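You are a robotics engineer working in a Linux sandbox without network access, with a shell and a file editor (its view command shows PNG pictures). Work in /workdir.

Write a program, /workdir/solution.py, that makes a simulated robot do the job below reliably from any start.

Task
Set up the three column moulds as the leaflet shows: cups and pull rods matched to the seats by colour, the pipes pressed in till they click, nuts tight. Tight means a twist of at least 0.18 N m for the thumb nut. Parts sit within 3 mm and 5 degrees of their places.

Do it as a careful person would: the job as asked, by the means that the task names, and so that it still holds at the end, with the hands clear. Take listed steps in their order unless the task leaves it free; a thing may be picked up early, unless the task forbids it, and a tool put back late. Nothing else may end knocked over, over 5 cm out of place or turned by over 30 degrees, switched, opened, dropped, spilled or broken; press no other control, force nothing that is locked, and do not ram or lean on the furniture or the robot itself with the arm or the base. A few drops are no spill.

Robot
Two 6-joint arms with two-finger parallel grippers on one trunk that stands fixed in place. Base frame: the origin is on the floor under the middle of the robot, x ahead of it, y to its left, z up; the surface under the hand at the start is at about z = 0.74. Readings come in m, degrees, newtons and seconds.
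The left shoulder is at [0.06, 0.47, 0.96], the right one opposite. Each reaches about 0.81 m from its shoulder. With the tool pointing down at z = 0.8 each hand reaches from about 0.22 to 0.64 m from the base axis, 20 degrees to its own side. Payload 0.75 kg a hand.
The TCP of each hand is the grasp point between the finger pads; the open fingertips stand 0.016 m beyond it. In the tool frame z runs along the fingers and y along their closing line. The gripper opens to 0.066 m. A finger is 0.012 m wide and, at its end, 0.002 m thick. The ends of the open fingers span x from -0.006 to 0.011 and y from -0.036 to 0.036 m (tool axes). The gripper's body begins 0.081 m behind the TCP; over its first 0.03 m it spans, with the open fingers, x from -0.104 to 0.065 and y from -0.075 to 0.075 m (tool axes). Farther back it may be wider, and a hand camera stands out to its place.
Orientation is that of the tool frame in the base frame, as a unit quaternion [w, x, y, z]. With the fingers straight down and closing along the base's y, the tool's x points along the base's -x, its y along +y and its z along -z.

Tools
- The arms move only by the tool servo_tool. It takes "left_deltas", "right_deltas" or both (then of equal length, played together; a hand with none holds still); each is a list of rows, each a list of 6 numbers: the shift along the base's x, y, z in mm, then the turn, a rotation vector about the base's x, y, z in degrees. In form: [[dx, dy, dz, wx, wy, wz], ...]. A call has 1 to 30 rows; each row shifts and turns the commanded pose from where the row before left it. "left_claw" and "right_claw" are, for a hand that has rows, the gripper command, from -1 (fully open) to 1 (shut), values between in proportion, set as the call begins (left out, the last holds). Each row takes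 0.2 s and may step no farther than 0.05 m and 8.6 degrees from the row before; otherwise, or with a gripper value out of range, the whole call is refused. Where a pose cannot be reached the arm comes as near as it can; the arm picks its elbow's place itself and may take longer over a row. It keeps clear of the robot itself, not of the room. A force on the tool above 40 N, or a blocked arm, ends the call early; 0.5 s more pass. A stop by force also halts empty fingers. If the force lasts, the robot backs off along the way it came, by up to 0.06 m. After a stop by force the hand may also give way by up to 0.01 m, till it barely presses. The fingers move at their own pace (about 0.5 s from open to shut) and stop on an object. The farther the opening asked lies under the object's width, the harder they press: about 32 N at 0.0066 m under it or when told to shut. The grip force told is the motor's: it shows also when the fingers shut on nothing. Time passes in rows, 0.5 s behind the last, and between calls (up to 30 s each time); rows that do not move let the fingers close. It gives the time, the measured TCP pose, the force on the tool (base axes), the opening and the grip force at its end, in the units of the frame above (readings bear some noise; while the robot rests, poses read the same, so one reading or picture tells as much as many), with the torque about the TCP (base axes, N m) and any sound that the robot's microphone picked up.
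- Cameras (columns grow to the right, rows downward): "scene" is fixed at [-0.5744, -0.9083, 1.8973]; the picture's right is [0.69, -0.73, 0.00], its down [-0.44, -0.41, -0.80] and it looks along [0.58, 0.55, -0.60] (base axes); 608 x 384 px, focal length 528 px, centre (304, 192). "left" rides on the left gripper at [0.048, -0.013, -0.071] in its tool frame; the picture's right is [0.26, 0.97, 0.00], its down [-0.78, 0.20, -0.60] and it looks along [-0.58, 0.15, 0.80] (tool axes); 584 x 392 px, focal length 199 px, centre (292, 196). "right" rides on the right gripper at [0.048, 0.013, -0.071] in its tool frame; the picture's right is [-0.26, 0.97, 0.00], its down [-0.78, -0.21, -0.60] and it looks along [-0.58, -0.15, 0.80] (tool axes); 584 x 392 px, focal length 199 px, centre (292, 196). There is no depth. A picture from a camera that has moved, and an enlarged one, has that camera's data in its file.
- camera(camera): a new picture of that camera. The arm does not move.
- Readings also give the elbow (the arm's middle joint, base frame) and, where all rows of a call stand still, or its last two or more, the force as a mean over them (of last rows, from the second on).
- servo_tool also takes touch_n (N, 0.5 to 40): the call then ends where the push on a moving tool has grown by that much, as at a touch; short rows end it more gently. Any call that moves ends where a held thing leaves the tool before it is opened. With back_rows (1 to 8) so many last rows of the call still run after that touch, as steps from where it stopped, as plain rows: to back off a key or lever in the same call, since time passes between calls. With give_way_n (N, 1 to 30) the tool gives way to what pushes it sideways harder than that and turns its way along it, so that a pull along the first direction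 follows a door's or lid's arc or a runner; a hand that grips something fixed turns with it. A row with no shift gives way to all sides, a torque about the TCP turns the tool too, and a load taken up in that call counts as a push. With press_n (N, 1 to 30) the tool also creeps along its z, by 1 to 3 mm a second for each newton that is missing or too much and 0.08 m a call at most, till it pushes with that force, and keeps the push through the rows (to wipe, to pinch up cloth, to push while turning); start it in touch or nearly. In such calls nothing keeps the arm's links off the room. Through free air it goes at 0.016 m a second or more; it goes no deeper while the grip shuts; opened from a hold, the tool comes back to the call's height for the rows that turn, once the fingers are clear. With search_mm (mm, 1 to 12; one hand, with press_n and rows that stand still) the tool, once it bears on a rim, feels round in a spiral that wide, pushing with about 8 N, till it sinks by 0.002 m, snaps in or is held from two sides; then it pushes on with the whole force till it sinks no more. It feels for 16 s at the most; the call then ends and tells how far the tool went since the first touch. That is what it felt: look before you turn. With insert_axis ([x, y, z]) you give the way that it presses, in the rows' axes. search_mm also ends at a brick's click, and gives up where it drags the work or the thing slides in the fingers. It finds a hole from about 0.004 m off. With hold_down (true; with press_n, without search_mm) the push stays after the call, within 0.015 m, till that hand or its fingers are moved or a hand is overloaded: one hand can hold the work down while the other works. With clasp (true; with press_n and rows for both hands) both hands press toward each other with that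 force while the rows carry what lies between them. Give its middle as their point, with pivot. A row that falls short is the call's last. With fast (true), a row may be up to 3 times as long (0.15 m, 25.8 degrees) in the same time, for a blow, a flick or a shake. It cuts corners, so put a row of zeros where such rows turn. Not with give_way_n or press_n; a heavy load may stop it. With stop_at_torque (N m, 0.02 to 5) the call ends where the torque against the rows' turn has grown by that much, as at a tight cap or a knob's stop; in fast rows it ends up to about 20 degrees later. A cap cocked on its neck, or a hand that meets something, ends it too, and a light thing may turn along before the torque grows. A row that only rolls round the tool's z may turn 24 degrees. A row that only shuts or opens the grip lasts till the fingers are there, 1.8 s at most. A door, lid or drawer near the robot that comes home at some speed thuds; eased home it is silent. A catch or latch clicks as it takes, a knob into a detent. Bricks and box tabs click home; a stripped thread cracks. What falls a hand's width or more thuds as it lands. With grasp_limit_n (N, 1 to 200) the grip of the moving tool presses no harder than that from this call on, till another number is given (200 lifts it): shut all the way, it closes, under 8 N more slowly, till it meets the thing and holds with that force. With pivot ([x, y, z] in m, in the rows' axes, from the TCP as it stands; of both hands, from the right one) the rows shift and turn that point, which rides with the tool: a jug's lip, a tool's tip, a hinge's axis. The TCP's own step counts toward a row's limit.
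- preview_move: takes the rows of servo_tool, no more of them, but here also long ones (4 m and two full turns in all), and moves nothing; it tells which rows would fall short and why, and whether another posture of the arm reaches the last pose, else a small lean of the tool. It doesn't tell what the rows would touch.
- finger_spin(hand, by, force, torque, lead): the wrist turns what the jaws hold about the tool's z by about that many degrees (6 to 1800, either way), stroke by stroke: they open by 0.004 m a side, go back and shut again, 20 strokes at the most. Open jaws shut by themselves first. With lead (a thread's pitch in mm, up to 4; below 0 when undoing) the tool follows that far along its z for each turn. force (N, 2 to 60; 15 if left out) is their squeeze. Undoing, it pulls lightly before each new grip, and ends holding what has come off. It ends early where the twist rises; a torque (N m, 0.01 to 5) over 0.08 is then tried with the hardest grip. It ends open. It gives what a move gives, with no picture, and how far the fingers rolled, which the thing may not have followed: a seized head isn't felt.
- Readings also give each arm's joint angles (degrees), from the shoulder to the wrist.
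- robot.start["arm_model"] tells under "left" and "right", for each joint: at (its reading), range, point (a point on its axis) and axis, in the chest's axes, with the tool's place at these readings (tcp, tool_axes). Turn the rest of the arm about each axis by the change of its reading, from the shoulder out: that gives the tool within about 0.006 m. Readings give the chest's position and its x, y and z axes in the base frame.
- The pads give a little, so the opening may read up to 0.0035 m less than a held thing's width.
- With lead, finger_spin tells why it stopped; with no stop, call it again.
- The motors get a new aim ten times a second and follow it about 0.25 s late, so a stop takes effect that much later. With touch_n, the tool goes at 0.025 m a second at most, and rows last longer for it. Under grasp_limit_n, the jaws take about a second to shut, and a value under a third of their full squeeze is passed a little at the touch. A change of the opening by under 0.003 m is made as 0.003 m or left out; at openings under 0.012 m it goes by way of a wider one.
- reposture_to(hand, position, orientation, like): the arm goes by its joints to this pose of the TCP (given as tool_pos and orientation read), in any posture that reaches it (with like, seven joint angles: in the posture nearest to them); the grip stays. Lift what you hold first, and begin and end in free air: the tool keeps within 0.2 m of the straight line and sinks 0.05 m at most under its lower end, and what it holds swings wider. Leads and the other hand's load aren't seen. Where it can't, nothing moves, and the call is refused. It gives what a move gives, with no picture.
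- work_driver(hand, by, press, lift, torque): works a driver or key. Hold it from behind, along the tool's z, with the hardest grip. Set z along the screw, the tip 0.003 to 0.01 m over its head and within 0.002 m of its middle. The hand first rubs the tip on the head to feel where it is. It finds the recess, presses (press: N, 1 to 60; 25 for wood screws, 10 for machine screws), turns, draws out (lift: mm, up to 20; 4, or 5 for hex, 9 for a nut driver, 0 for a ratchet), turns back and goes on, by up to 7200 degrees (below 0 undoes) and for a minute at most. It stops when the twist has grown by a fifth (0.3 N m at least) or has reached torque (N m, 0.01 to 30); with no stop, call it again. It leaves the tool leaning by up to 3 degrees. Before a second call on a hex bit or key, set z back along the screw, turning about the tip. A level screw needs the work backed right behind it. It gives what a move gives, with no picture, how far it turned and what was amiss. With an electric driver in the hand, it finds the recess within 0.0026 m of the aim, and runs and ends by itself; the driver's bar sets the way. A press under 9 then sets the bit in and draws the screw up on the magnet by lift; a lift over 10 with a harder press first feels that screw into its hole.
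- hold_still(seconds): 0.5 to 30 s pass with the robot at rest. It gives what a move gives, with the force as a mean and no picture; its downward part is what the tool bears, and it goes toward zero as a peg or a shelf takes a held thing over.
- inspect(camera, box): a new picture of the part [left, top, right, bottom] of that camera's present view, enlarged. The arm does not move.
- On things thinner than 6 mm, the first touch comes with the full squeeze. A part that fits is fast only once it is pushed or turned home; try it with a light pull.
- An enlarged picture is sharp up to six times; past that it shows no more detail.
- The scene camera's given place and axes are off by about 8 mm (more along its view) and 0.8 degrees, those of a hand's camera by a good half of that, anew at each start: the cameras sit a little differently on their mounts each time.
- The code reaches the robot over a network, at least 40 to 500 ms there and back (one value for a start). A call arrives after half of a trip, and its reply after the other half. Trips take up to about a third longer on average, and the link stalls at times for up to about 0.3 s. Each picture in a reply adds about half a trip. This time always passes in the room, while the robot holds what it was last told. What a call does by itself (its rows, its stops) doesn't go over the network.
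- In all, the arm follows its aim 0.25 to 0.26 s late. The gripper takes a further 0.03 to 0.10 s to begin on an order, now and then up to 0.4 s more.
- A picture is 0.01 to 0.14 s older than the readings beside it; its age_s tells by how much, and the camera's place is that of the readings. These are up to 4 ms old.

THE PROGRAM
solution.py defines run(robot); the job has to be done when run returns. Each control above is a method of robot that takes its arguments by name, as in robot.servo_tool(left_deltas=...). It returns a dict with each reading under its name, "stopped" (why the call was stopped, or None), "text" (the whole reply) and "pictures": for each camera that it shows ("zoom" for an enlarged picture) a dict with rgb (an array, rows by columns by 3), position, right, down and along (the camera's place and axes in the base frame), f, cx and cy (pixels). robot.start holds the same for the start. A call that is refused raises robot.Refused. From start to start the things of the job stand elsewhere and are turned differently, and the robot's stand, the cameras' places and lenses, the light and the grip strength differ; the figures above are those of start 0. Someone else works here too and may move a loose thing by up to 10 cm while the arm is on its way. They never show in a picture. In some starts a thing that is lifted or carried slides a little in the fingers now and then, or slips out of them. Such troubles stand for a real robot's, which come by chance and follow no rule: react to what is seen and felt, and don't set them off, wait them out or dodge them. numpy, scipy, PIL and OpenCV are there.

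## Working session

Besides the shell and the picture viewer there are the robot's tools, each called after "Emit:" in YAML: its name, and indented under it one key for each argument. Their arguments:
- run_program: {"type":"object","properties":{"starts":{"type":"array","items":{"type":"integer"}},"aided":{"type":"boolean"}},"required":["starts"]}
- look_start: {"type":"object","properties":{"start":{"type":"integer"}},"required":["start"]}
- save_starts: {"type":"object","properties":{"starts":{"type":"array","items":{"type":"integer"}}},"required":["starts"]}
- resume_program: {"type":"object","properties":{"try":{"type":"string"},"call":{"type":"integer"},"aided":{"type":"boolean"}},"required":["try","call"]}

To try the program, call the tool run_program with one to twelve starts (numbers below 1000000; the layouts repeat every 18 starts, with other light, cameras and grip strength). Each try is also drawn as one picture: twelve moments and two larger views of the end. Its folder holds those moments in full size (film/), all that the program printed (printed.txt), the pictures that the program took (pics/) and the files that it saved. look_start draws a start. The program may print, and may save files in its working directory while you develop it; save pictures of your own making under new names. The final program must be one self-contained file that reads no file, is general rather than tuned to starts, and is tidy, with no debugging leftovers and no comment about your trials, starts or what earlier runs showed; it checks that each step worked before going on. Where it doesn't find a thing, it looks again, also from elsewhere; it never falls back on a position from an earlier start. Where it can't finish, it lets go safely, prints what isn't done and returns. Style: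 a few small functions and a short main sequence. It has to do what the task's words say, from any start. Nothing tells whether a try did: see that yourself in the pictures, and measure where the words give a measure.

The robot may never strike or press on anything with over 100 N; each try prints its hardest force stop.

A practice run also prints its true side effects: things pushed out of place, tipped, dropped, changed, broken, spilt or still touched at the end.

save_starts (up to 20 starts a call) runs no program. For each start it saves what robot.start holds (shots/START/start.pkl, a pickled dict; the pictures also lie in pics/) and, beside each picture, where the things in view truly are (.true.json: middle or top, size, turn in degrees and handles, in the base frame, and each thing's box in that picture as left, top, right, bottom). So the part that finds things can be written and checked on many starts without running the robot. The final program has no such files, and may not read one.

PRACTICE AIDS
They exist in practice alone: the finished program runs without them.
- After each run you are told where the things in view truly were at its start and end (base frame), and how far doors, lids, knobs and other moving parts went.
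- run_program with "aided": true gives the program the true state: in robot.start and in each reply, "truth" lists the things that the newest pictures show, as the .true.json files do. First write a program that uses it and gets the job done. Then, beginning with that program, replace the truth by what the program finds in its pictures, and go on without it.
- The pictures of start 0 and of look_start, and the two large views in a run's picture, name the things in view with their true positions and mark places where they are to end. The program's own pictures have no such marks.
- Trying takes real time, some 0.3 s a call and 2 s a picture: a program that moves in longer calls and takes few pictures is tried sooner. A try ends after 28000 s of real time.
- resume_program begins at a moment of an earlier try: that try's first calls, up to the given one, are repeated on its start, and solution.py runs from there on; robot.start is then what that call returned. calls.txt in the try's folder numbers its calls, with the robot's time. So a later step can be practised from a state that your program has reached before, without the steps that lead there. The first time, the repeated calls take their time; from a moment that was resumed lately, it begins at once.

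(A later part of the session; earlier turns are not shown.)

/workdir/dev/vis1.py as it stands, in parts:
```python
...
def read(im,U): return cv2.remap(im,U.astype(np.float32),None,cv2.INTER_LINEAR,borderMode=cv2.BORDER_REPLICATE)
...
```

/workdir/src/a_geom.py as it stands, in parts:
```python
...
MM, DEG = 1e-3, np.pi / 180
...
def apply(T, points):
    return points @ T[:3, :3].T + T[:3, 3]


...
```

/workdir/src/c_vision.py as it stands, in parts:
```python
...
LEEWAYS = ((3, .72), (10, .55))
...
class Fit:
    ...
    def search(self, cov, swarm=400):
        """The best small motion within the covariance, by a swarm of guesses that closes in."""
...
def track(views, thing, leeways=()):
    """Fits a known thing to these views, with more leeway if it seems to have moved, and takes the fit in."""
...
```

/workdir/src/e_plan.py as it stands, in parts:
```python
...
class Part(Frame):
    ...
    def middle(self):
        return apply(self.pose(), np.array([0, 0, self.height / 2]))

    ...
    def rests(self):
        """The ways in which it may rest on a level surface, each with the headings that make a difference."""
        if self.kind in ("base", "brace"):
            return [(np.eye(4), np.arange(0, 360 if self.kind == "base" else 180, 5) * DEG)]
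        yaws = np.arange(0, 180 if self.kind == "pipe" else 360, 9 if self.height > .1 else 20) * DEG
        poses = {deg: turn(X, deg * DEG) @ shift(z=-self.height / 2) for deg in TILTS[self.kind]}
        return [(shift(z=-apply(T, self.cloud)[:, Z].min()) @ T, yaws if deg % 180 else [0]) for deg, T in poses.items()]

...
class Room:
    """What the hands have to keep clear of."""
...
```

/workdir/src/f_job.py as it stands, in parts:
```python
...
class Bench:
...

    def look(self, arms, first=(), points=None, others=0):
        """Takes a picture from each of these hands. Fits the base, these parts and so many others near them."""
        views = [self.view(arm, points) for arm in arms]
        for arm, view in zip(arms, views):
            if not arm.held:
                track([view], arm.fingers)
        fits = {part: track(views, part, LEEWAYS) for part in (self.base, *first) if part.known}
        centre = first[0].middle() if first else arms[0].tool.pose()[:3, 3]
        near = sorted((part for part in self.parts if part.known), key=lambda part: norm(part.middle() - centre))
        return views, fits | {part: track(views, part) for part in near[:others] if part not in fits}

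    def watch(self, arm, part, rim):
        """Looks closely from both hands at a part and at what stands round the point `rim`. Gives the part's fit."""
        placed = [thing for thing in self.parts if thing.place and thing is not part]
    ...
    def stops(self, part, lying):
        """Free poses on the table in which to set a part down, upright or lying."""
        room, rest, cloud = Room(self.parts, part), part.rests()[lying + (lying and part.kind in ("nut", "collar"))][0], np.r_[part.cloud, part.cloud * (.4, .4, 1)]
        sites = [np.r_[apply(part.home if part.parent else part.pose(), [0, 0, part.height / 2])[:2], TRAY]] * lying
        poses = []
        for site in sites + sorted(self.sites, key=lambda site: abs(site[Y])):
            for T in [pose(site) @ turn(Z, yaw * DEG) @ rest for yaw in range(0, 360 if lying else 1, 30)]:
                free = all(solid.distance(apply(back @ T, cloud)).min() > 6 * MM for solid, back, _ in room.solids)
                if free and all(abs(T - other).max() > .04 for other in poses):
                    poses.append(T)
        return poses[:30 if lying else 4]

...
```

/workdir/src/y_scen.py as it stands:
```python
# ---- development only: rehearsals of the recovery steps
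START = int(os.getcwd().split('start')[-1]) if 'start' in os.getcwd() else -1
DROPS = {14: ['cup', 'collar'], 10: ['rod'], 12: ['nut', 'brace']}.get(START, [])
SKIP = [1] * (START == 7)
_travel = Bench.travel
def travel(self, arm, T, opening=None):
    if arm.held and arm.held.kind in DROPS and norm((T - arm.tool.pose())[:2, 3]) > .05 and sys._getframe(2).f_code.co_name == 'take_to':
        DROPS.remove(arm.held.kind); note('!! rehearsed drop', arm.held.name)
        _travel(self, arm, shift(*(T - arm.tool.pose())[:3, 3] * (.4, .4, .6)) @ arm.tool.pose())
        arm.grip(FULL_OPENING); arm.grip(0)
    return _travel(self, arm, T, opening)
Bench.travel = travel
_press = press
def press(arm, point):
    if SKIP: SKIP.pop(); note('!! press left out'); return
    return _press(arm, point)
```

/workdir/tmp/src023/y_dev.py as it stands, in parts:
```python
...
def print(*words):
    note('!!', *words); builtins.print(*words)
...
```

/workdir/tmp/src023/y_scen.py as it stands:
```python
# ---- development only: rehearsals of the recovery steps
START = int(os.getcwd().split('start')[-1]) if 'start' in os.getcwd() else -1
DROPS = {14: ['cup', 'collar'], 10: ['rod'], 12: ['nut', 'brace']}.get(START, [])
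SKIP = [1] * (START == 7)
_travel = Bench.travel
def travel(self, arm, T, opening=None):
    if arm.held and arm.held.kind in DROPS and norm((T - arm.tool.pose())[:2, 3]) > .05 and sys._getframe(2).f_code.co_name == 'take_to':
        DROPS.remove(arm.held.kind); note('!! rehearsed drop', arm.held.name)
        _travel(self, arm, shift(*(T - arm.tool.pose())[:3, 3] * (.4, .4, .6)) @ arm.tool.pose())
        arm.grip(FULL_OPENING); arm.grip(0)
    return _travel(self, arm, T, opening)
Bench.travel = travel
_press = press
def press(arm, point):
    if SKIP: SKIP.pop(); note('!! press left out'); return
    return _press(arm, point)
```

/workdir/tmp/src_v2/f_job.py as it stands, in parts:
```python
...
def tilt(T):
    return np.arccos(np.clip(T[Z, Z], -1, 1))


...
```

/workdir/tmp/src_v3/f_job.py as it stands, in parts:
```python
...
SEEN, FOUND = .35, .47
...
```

```bash
cd /workdir; ls runs/023_start3/pics | tail -8; for f in $(ls runs/023_start3/pics/*.json | sort -V | tail -4); do echo $f; cat $f | tr -d ' \n' | cut -c1-400; echo; done; tail -8 runs/023_start3/calls.txt | cut -c1-200; sed -n 978,986p runs/023_start3/log.txt | cut -c1-300; ./vw 023_start3 747 749
```

```text
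806_right.json
806_right.png
809_right.json
809_right.png
810_zoom.json
810_zoom.png
811_zoom.json
811_zoom.png
runs/023_start3/pics/806_right.json
{"position":[0.6032,-0.4432,0.8722],"right":[0.9675,-0.0924,-0.2353],"down":[-0.0547,-0.9853,0.1621],"along":[-0.2468,-0.1439,-0.9583],"f":198.7,"cx":292.0,"cy":196.0,"age_s":0.039}

runs/023_start3/pics/809_right.json
{"position":[0.2423,-0.4409,1.0622],"right":[-0.5908,0.7942,0.1421],"down":[0.208,-0.0203,0.9779],"along":[0.7796,0.6073,-0.1532],"f":198.7,"cx":292.0,"cy":196.0,"age_s":0.023}

runs/023_start3/pics/810_zoom.json
{"position":[0.2475,0.2065,1.0704],"right":[0.5646,0.788,-0.2456],"down":[0.2835,0.0944,0.9544],"along":[0.7751,-0.6084,-0.17],"f":435.2,"cx":302.9,"cy":381.1,"age_s":0.034}

runs/023_start3/pics/811_zoom.json
{"position":[0.2427,-0.4422,1.062],"right":[-0.585,0.7984,0.1428],"down":[0.2088,-0.0218,0.9777],"along":[0.7837,0.6018,-0.154],"f":411.5,"cx":325.1,"cy":375.1,"age_s":0.037}

742 1760.3 s inspect
743 1775.2 s servo_tool
744 1775.7 s camera
745 1783.5 s servo_tool
746 1786.1 s servo_tool
747 1786.5 s camera
748 1787.6 s inspect
749 1788.2 s inspect
fetch nut 10.72 ('right', -36) 
   #743 t1775  {'right_deltas': 25, 'right_claw': -0.35} [ 580.3 -453.6  788.6] miss [-0.22 1.39 -0.02 0.19 -0.13 -1.45] F [-12.3, 1.2, 2.4] o 44.9 
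   look #744 right nut:0.31/73(13.5) rod:0.78/132(0.6) rod:0.84/78(0.1) rod:0.68/44(0.4)
!! Trouble: the nut is not where it was
== withdraw None call 744 t 1775 cpu 234
   #745 t1784  {'right_deltas': 30, 'right_claw': -1.0} [ 197.7 -498.4 1184.3] miss [-75.10 -16.30 -25.08 3.52 53.92 -19.84] F [-1.3, 0.1, 0.8] o 65.8 
   #746 t1786  {'right_deltas': 8, 'right_claw': -1.0} [ 308.8 -388.9 1047.4] miss [1.09 0.63 -2.38 -1.17 1.46 1.87] F [1.1, 2.1, 3.1] o 65.8 
   look #747 right bas:0.58/210(35.4) rod:0.04/39(0.2) rod:0.02/75(0.3) nut:0.06/32(0.2) pip:0.61/41(0.1)
   look #749 left right bas:0.62/495+502(34.8) col:0.78/77(0.2) col:0.74/49+93(0.2) pip:0.72/79+68(0.4) col:0.75/139+46(0.3) cup:0.47/52+42(0.1) bra:0.72/246+255(0.2) pip:0.72/63+76(0.2) cup:0.50/33+44(0.1) pip:0.72/63+81(0.1) nut:0.61/41(0.4) cup:0.39/29+49(0.1) rod:0.72/85(0.2) rod:0.63/64(0.2)
```

View /workdir/tmp/a.png

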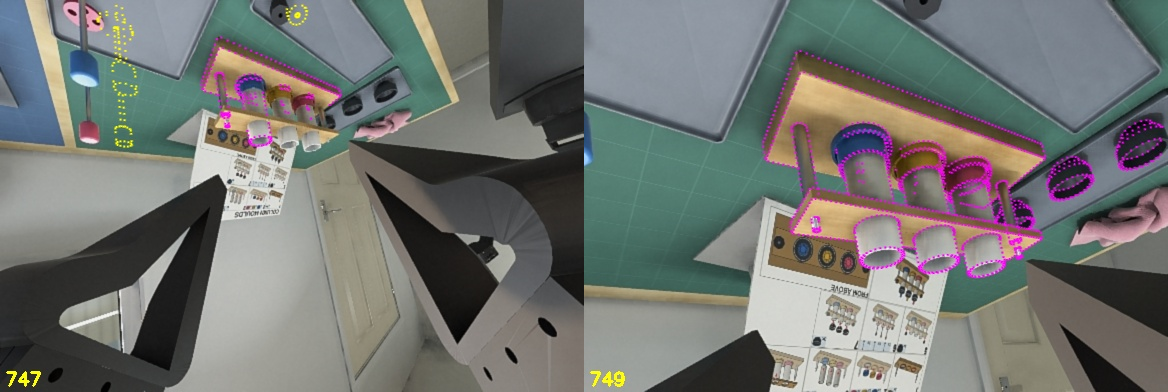

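```bash
cd /workdir; cat > tmp/q8.py <<'E'
import re,glob
for f in sorted(glob.glob('runs/023_start*/log.txt')):
    L=open(f).read().splitlines();n=0;out=[]
    for i,l in enumerate(L):
        m=re.search(r'look #(\d+) (.*?) bas:([\d.]+)/([\d+]+)\(([\d.]+)\)',l)
        if m:
            n+=1;q,c,d=float(m[3]),eval(m[4]),float(m[5])
            if int(m[1])>12 and (d>4 or (q<.4 and c>40)): out.append('#%s q%.2f n%d d%.0f'%(m[1],q,c,d))
    print(f[5:17],n,'; '.join(out)[:600])
E
python3 tmp/q8.py
```

```text
023_start0/l 142 
023_start1/l 164 #309 q0.29 n589 d0; #313 q0.86 n69 d6; #667 q0.47 n153 d6; #945 q0.31 n54 d0; #1013 q0.30 n51 d0; #1017 q0.39 n76 d0; #1021 q0.39 n53 d0
023_start10/ 146 
023_start12/ 136 #17 q0.61 n379 d4; #761 q0.34 n289 d2
023_start14/ 192 #13 q0.62 n383 d5; #580 q0.51 n145 d5; #595 q0.54 n149 d5; #1014 q0.37 n67 d0
023_start16/ 150 #469 q0.36 n97 d0; #479 q0.39 n101 d1; #489 q0.36 n98 d0; #497 q0.38 n104 d0
023_start3/l 124 #13 q0.70 n376 d15; #122 q0.72 n81 d13; #747 q0.58 n210 d35; #749 q0.62 n997 d35
023_start4/l 86 #15 q0.59 n390 d5; #552 q0.37 n227 d1
023_start5/l 121 
023_start6/l 196 #13 q0.67 n375 d18; #570 q0.05 n231 d1
023_start7/l 188 #17 q0.67 n389 d5; #756 q0.63 n201 d9
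023_start8/l 171 #896 q0.27 n56 d0
```

```bash
cd /workdir; for x in 3:13 3:122 6:13 6:570 1:309 1:313 7:756 14:580; do r=${x%:*}; n=${x#*:}; echo "--- $x"; grep -B2 -A3 "look #$n " runs/023_start$r/log.txt | cut -c1-210; done
```

```text
--- 3:13
fetch pink cup 1.18 ('right', -24) 
   #12 t48  {'left_deltas': 8, 'left_claw': -1.0} [ 315.3  164.8 1049.8] miss [0.21 -1.16 -0.58 -0.30 0.98 -0.75] F [1.8, -5.7, 1.1] o 66.0 
   look #13 left bas:0.70/376(15.3) pip:0.90/25(1.8) col:0.70/49(1.0)
   #14 t53  {'right_deltas': 16, 'right_claw': -1.0} [334.4 -55.9 796.8] miss [0.21 1.15 -0.25 1.36 -0.16 0.28] F [-5.3, -9.8, 1.5] o 66.0 
   look #15 right bas:0.78/108(3.6) cup:0.62/142(0.2) cup:0.69/107(0.5) cup:0.86/125(0.4) col:0.04/32(1.6)
   #16 t57  {'right_deltas': 10} [349.9 -61.9 787.2] miss [-0.38 0.43 -0.56 -0.20 0.50 0.22] F [-4.1, -7.5, 1.8] o 66.0 
--- 3:122
   look #120 right bas:0.63/316(0.9) rod:0.67/37(0.1) rod:0.68/73(0.2) bra:0.95/90(0.2)
   #121 t281  {'left_deltas': 9, 'left_claw': -0.88} [560.2 207.6 892.4] miss [0.14 0.40 0.82 0.14 -0.47 0.33] F [-7.4, 4.3, -0.9] o 62.0 
   look #122 left bas:0.72/81(12.6) pip:0.83/120(1.6) col:0.72/128(0.6) cup:0.93/14(0.3)
   #123 t285  {'left_deltas': 10} [567.6 196.3 885.4] miss [0.04 0.94 -1.18 -0.15 0.76 0.55] F [-7.9, 4.5, -0.2] o 62.0 
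   look #124 left bas:0.72/79(0.4) pip:0.84/125(0.2) col:0.75/135(0.2) cup:0.96/24(0.2)
   #125 t289  {'left_deltas': 7} [567.3 196.2 885.2] miss [-0.14 0.10 -0.11 0.49 -0.43 -0.59] F [-2.0, 2.5, 0.5] o 62.0 
--- 6:13
fetch pink cup 1.65 ('right', -24) 
   #12 t45  {'left_deltas': 9, 'left_claw': -1.0} [ 346.8  192.4 1034.4] miss [-0.41 -0.64 -0.74 1.41 0.78 -2.43] F [3.7, -4.0, 1.2] o 66.0 
   look #13 left bas:0.67/375(18.5) pip:1.00/14(3.2) pip:0.59/39(2.8) col:0.73/77(1.9) cup:0.95/31(0.6)
   #14 t50  {'right_deltas': 14, 'right_claw': -1.0} [406.2 -56.6 803.8] miss [0.25 1.15 -0.60 0.97 0.32 0.37] F [-5.0, -9.7, 1.3] o 66.0 
   look #15 right bas:0.83/313(0.9) cup:0.66/145(0.7) cup:0.66/102(0.8) cup:0.76/120(1.3) col:0.05/35(1.7)
   #16 t53  {'right_deltas': 10} [415.7 -60.5 791.6] miss [-0.18 0.60 -0.87 -0.20 0.83 -0.00] F [-5.46, -8.01, 2.33] o 66.0 
--- 6:570
turned 47 5 0.51 0.1 25.6 [-2.  -8.4  1.4  0.2 -0.2 -0.1]
   #568 t1310  {'left_deltas': 21, 'left_claw': -0.35} [552.1  56.3 872.2] miss [-0.02 0.55 -1.13 0.00 0.85 -0.24] F [-6.6, 9.8, -0.2] o 44.6 
   look #570 left right bas:0.05/120+111(1.4) bra:0.08/130+354(0.6) pip:0.59/31+217(9.2) cup:0.50/49+105(0.4) nut:0.87/143+29(2.4)
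nut at [ 0.2 -0.3  0.4  0.1 -0.  78.3]
     ~ nut tilt 0.1 true [531.  40. 864.] 108.0 0 err [0.7 1.1 0.2]
     ~ base tilt 0.0 true [546. -97. 803.] -82.0 0 err [0. 0. 0.]
--- 1:309
   #306 t580  {'right_deltas': 3, 'right_claw': -1.0} [ 516.1 -158.2  843.6] miss [0.18 1.79 -0.10 0.08 0.57 0.20] F [-2.81, -2.41, 2.51] o 66.1 
   #307 t583  {'right_deltas': 14} [ 509.6 -162.7  867.8] miss [-0.05 2.07 1.77 0.03 -0.49 -0.06] F [7.7, 4.0, -6.2] o 66.1 
   look #309 right left bas:0.29/25+564(0.3) pip:0.54/55+134(9.0) pip:0.41/146(6.2) pip:0.36/80+62(0.4) bra:0.62/268+404(6.2)
released brace 0.62 [-1.8  0.6  4.8 15.2  0.1  1.5]
     ~ brace tilt 15.2 true [ 508. -116.  855.] 96.0 15 err [-2.1 -3.  -2.1]
!! Trouble: the brace does not stand at its place
--- 1:313
fetch brace 3.72 ('right', -12) 
   #312 t593  {'right_deltas': 4, 'right_claw': -1.0} [ 508.4 -142.4  910.5] miss [0.06 0.06 -0.41 0.23 0.47 0.38] F [8.4, 5.3, -0.4] o 66.1 
   look #313 right bas:0.86/69(6.4) bra:0.68/124(7.3) pip:0.65/54(3.2) pip:0.15/62(0.2) pip:0.11/12(0.1)
   #314 t597  {'right_deltas': 13} [ 517.6 -145.2  881.3] miss [0.18 -0.63 1.40 -0.48 -1.09 0.01] F [-3.3, -1.3, 0.1] o 66.1 
   look #315 right bas:0.83/66(0.5) bra:0.72/136(1.7) pip:0.99/67(1.6) pip:0.72/70(2.1)
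   #316 t600  {'right_deltas': 8} [ 519.1 -144.4  880.7] miss [-0.10 0.19 -0.26 -0.18 0.56 -0.10] F [-11.4, -5.8, 0.2] o 66.1 
--- 7:756
   #754 t1776  {'left_deltas': 14} [484.9  -1.3 940.9] miss [-0.03 0.48 -0.15 -0.23 -0.00 0.01] F [4.4, -4.9, -1.7] o 17.9 
   #755 t1780  {'left_deltas': 13, 'left_claw': -1.0} [ 300.8  157.7 1050.3] miss [-0.63 -0.98 -1.07 2.06 1.58 -1.54] F [3.5, -4.9, 1.4] o 66.0 
   look #756 left bas:0.63/201(9.4) nut:0.82/42(0.1) col:0.68/34(0.6) pip:0.44/39(0.0) col:0.71/71(0.0)
   #757 t1784  {'right_deltas': 13, 'right_claw': -1.0} [ 306.1  -48.3 1129. ] miss [-0.10 -2.65 6.46 1.27 -3.81 0.78] F [-6.2, -11.7, -8.4] o 65.8 
   look #758 right bas:0.61/326(0.4) nut:0.80/41(0.2) bra:0.72/193(0.3) pip:0.72/54(0.1) pip:0.60/54(0.3) pip:0.51/52(0.1) cup:0.26/39(0.0) cup:0.40/33(0.1) col:0.77/70(0.7) cup:0.33/32(0.0) col:0.76/92(0.2) co
found nut 0.63 [ 290.3 -139.8  753.1] 1.61
--- 14:580
turned 17 0 4.22 0.13 25.8 [ 1.8  8.1 -0.6 -0.6 -0.2 -0.6]
   #578 t1125  {'left_deltas': 18, 'left_claw': -0.35} [535.   26.7 882.1] miss [-0.16 0.00 0.04 0.51 -0.04 -0.64] F [-7.6, 10.5, 0.5] o 44.8 
   look #580 left right bas:0.51/89+56(4.9) bra:0.57/107+373(0.4) pip:0.78/32+176(0.1) cup:0.42/58+74(0.3) nut:0.77/139+36(0.1)
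nut at [  0.2   0.1   4.1  -0.1   0.1 -11. ]
     ~ nut tilt 0.1 true [547.  25. 868.] 8.0 0 err [ 0.9 -0.3  0.4]
     ~ base tilt 0.0 true [ 534. -111.  803.] -94.0 0 err [0. 0. 0.]
```

```bash
cd /workdir; grep -A24 "look #570 " runs/023_start6/log.txt | cut -c1-200; grep -E "~ base" runs/023_start6/log.txt | uniq -c | head -20; grep -E "^turned" runs/023_start6/log.txt | sed -n 40,62p
```

```text
   look #570 left right bas:0.05/120+111(1.4) bra:0.08/130+354(0.6) pip:0.59/31+217(9.2) cup:0.50/49+105(0.4) nut:0.87/143+29(2.4)
nut at [ 0.2 -0.3  0.4  0.1 -0.  78.3]
     ~ nut tilt 0.1 true [531.  40. 864.] 108.0 0 err [0.7 1.1 0.2]
     ~ base tilt 0.0 true [546. -97. 803.] -82.0 0 err [0. 0. 0.]
   #571 t1316  {'left_deltas': 11} [539.9  59.8 870.3] miss [-0.05 0.43 -0.27 0.27 0.06 -0.22] F [7.7, -8.2, -1.3] o 44.6 
   #572 t1318  {'left_deltas': 8} [540.   59.3 872.9] miss [-0.06 0.16 -0.23 0.20 0.01 -0.17] F [9.47, -10.88, -1.7] o 44.6 
   #573 t1320  {'left_deltas': 5, 'left_claw': 1.0} [540.5  60.  872.1] miss [-0.05 -0.07 0.01 0.41 -0.10 -0.43] F [8.3, -9.8, -0.4] o 25.9 
turned 48 0 0.36 0.11 25.9 [-0.6 -0.1  0.1 -0.1 -0.4 -0.1]
   #574 t1321  {'left_deltas': 2, 'left_claw': 1.0} [540.2  59.3 870.6] miss [-0.10 0.05 -0.18 0.49 0.09 -0.58] F [7.5, -8.9, 0.6] o 25.9 
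turned 48 1 0.36 0.08 25.9 [-0.4 -0.3  0.4 -0.2 -0.3 -0.2]
   #575 t1322  {'left_deltas': 2, 'left_claw': 1.0} [539.2  58.4 869.5] miss [-0.11 -0.07 0.07 0.63 -0.17 -0.88] F [10.4, -10.6, 0.1] o 25.9 
turned 48 2 0.36 -0.04 25.9 [-0.3 -0.1  0.3 -0.2 -0.3 -0.3]
   #576 t1324  {'left_deltas': 2, 'left_claw': 1.0} [537.7  56.4 868.8] miss [-0.09 -0.03 -0.03 0.46 -0.11 -0.91] F [9.8, -9.2, 0.1] o 25.9 
turned 48 3 0.36 0.03 25.9 [-0.3 -0.2  0.5 -0.2 -0.2 -0.5]
   #577 t1325  {'left_deltas': 2, 'left_claw': 1.0} [536.   53.8 868.9] miss [-0.10 -0.00 -0.03 0.32 -0.23 -0.81] F [8.3, -7.6, 0.2] o 25.7 
turned 48 4 0.36 -0.01 25.7 [-0.5 -0.3  0.7 -0.2 -0.2 -0.5]
   #578 t1326  {'left_deltas': 2, 'left_claw': 1.0} [532.6  51.3 870.6] miss [-0.21 -0.27 0.32 0.16 -0.24 -0.99] F [-6.6, 3.5, 0.1] o 25.9 
turned 48 5 0.36 -0.08 25.9 [-0.2 -2.  -0.2 -0.  -0.1 -0.7]
   #579 t1331  {'left_deltas': 21, 'left_claw': -0.35} [538.8  61.  873.6] miss [0.05 -0.42 0.49 -0.23 -0.06 0.04] F [-7.3, 9.1, 1.5] o 44.9 
   #580 t1333  {'left_deltas': 4, 'left_claw': 1.0} [540.8  60.3 872.3] miss [-0.14 0.24 -0.79 0.60 0.98 -1.59] F [5.3, -6.9, 0.4] o 25.9 
turned 49 0 0.22 -0.29 25.9 [-1.2  0.5 -0.2 -0.7 -0.1 -1.2]
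   #581 t1335  {'left_deltas': 5} [540.9  60.4 872.6] miss [-0.11 0.08 -0.50 0.66 0.65 -1.56] F [-1.97, 3.06, -1.75] o 25.9 
   #582 t1336  {'left_deltas': 3, 'left_claw': -0.35} [541.   60.4 873.6] miss [-0.11 0.13 -0.85 0.50 1.07 -1.69] F [-2.73, 3.54, -0.89] o 44.9 
   #583 t1340  {'left_deltas': 13} [540.6  59.9 908.4] miss [0.01 0.46 0.01 0.29 -0.13 -0.63] F [0.6, 0.6, -3.3] o 44.9 
   look #585 left right bas:0.54/81+139(1.3) bra:0.53/194+350(0.2) pip:0.66/70+204(0.4) cup:0.46/26+115(0.1) nut:0.86/138+93(0.4)
      1      ~ base tilt 0.1 true [ 553. -102.  803.] -85.0 0 err [0. 0. 0.]
      1      ~ base tilt 0.1 true [ 552. -101.  803.] -85.0 0 err [0. 0. 0.]
      3      ~ base tilt 0.1 true [ 553. -101.  803.] -85.0 0 err [0. 0. 0.]
      1      ~ base tilt 0.1 true [ 553. -100.  803.] -85.0 0 err [0. 0. 0.]
      1      ~ base tilt 0.1 true [ 552. -100.  803.] -85.0 0 err [0. 0. 0.]
      1      ~ base tilt 0.0 true [546. -97. 803.] -82.0 0 err [0. 0. 0.]
      2      ~ base tilt 0.1 true [546. -96. 803.] -83.0 0 err [0. 0. 0.]
      1      ~ base tilt 0.0 true [546. -96. 803.] -83.0 0 err [0. 0. 0.]
      2      ~ base tilt 0.1 true [545. -97. 803.] -83.0 0 err [0. 0. 0.]
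      1      ~ base tilt 0.1 true [545. -98. 803.] -84.0 0 err [0. 0. 0.]
      1      ~ base tilt 0.1 true [545. -99. 803.] -84.0 0 err [0. 0. 0.]
      1      ~ base tilt 0.1 true [ 544. -100.  803.] -84.0 0 err [0. 0. 0.]
      2      ~ base tilt 0.1 true [ 544. -100.  803.] -85.0 0 err [0. 0. 0.]
turned 39 0 1.48 -0.01 25.9 [-0.6  0.6  0.7 -0.1  0.  -0.5]
turned 40 0 1.36 0.04 25.9 [-0.7  0.7  0.3 -0.1 -0.1 -0.5]
turned 41 0 1.23 -0.09 26.0 [-0.6  0.5  1.1 -0.6 -0.1 -0.6]
turned 41 1 1.23 0.11 26.0 [-0.4  0.6  1.2 -0.4 -0.1 -0.6]
turned 41 2 1.23 0.05 26.0 [-0.2 -0.1  0.6 -0.3 -0.2 -0.4]
turned 41 3 1.23 0.15 26.0 [-0.3 -1.   0.2 -0.2 -0.2 -0.7]
turned 42 0 1.13 -0.06 25.9 [-0.8 -0.3  0.9 -0.5 -0.5 -0.7]
turned 42 1 1.13 0.06 25.9 [-0.8 -0.3  1.1 -0.4 -0.5 -0.6]
turned 42 2 1.13 -0.01 25.9 [-1.1 -0.2  1.2 -0.3 -0.3 -0.7]
turned 42 3 1.13 -0.01 25.9 [-1.  -0.4  1.3 -0.2 -0.3 -0.6]
turned 42 4 1.13 -0.06 25.9 [-1.3 -0.8  1.3 -0.3 -0.5 -0.9]
turned 42 5 1.13 -0.03 25.9 [-0.7 -2.6  0.3 -0.2 -0.2 -0.6]
turned 43 0 1.01 0.07 25.7 [-0.2 -0.8  0.4 -0.4 -0.1 -0.3]
turned 43 1 1.01 0.06 25.7 [-0.2 -0.9  0.8 -0.5 -0.3 -0.4]
turned 43 2 1.01 0.04 25.7 [-0.3 -1.5  0.7 -0.5 -0.1 -0.5]
turned 43 3 1.01 0.13 25.7 [-0.4 -1.5  1.  -0.2 -0.3 -0.2]
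turned 43 4 1.01 0.07 25.7 [-0.9 -2.2  0.8 -0.3 -0.5 -0.2]
turned 43 5 1.01 0.07 25.7 [-1.4 -2.8  0.8 -0.3 -0.3 -0.3]
turned 44 0 0.88 -0.02 25.7 [ 0.  -0.8  0.9 -0.5 -0.2 -0.7]
turned 44 1 0.88 0.04 25.7 [-0.2 -1.4  0.9 -0.5 -0.2 -0.6]
turned 44 2 0.88 0.02 25.7 [-0.2 -1.5  1.2 -0.3 -0.1 -0.4]
turned 44 3 0.88 0.01 25.7 [-0.6 -1.7  1.4 -0.3 -0.2 -0.5]
turned 44 4 0.88 0.05 25.7 [-0.6 -3.   1.3 -0.1 -0.2 -0.4]
```

```bash
cd /workdir; python3 - <<'E'
s=open('src/f_job.py').read()
old=s[s.index("    def look(self, arms, first=()"):s.index("        centre = first[0].middle()")]
new='''    def look(self, arms, first=(), points=None, others=0):
        """Takes a picture from each of these hands, and once more if the base is not where it should be.
        Fits the base, these parts and so many others near them."""
        for leeways in (LEEWAYS[:1], LEEWAYS):
            views = [self.view(arm, points) for arm in arms]
            for arm, view in zip(arms, views):
                if not arm.held:
                    track([view], arm.fingers)
            fits = {self.base: track(views, self.base, leeways)} if self.base.known else {}
            if all(fit.count < 25 or fit.quality > FOUND for fit in fits.values()):
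                break
        fits |= {part: track(views, part, LEEWAYS) for part in first if part.known}
'''
s=s.replace(old,new)
old=s[s.index("        room, rest, cloud = Room(self.parts, part), part.rests()"):s.index("        sites = [np.r_[apply(part.home")]
new='''        room, cloud = Room(self.parts, part), np.r_[part.cloud, part.cloud * (.4, .4, 1)]
        rest = next(T for T, _ in part.rests() if abs(tilt(T) - lying * np.pi / 2) < 5 * DEG)
'''
s=s.replace(old,new)
open('src/f_job.py','w').write(s)
s=open('src/y_scen.py').read()
s=s.replace("{14: ['cup', 'collar'], 10: ['rod'], 12: ['nut', 'brace']}","{50: ['cup', 'collar'], 46: ['rod'], 48: ['nut', 'brace']}").replace("START == 7","START == -7")
open('src/y_scen.py','w').write(s)
E
grep -n "first\b" src/f_job.py | head -20; cat > tmp/q9.py <<'E'
import re,glob,numpy as np
Q=[]
for f in sorted(glob.glob('runs/023_start*/log.txt')):
    for l in open(f):
        m=re.search(r'look #(\d+) (.*?) bas:([\d.]+)/([\d+]+)\(([\d.]+)\)',l)
        if m and eval(m[4])>=25: Q.append(float(m[3]))
Q=np.array(Q);print([(t,round((Q<t).mean(),3)) for t in (.35,.4,.43,.47,.5)])
E
python3 tmp/q9.py
```

```text
26:    """The places at which a view may show a lost part, the best first: the merit, the middle, the guess and its fit."""
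77:    def look(self, arms, first=(), points=None, others=0):
88:        fits |= {part: track(views, part, LEEWAYS) for part in first if part.known}
89:        centre = first[0].middle() if first else arms[0].tool.pose()[:3, 3]
124:        """Looks from one station after another until every part is known, first where it or its like was seen."""
238:        first, stops, tables = np.array([costs(part.pose() @ end) for end in ends]), [None], []
243:            if (first[:, None] + onward).min() > bearable:
248:        totals = first[:, None] + onward
278:        """Carries the held part over the first of these places at which it can be put well. Gives that place."""
403:        """Frees the hands and looks for what is lost, first at its place if it was lost close to it."""
[(0.35, np.float64(0.008)), (0.4, np.float64(0.012)), (0.43, np.float64(0.018)), (0.47, np.float64(0.032)), (0.5, np.float64(0.059))]
```

```bash
cd /workdir; ./build y_dev.py && timeout 200 python3 tmp/mock.py 0 2>&1 | cut -c1-300 | head -5; ./build y_dev.py y_scen.py; rm -rf tmp/src025; cp -r src tmp/src025; df -h /workdir | tail -1
```

```text
The three moulds are set up.
0  cu:r24(2) cu:r12(0) cu:r12(0) pi:l0R(5) GAP1(3,33) pi:r12(0) pi:l36(4) pi:l48(7) GAP4(4,25) br:r0(4) nu:l36(6) [l12/90(-1)] nu:r0(1) [r0/90(-2)] ro:r48(4) ro:r36(2) ro:r24(1) co:l0R(6) co:r12(1) co:l48(6) co:l24(2) t1298 cpu29
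/dev/vda        252G  4.5G   77G   6% /
```

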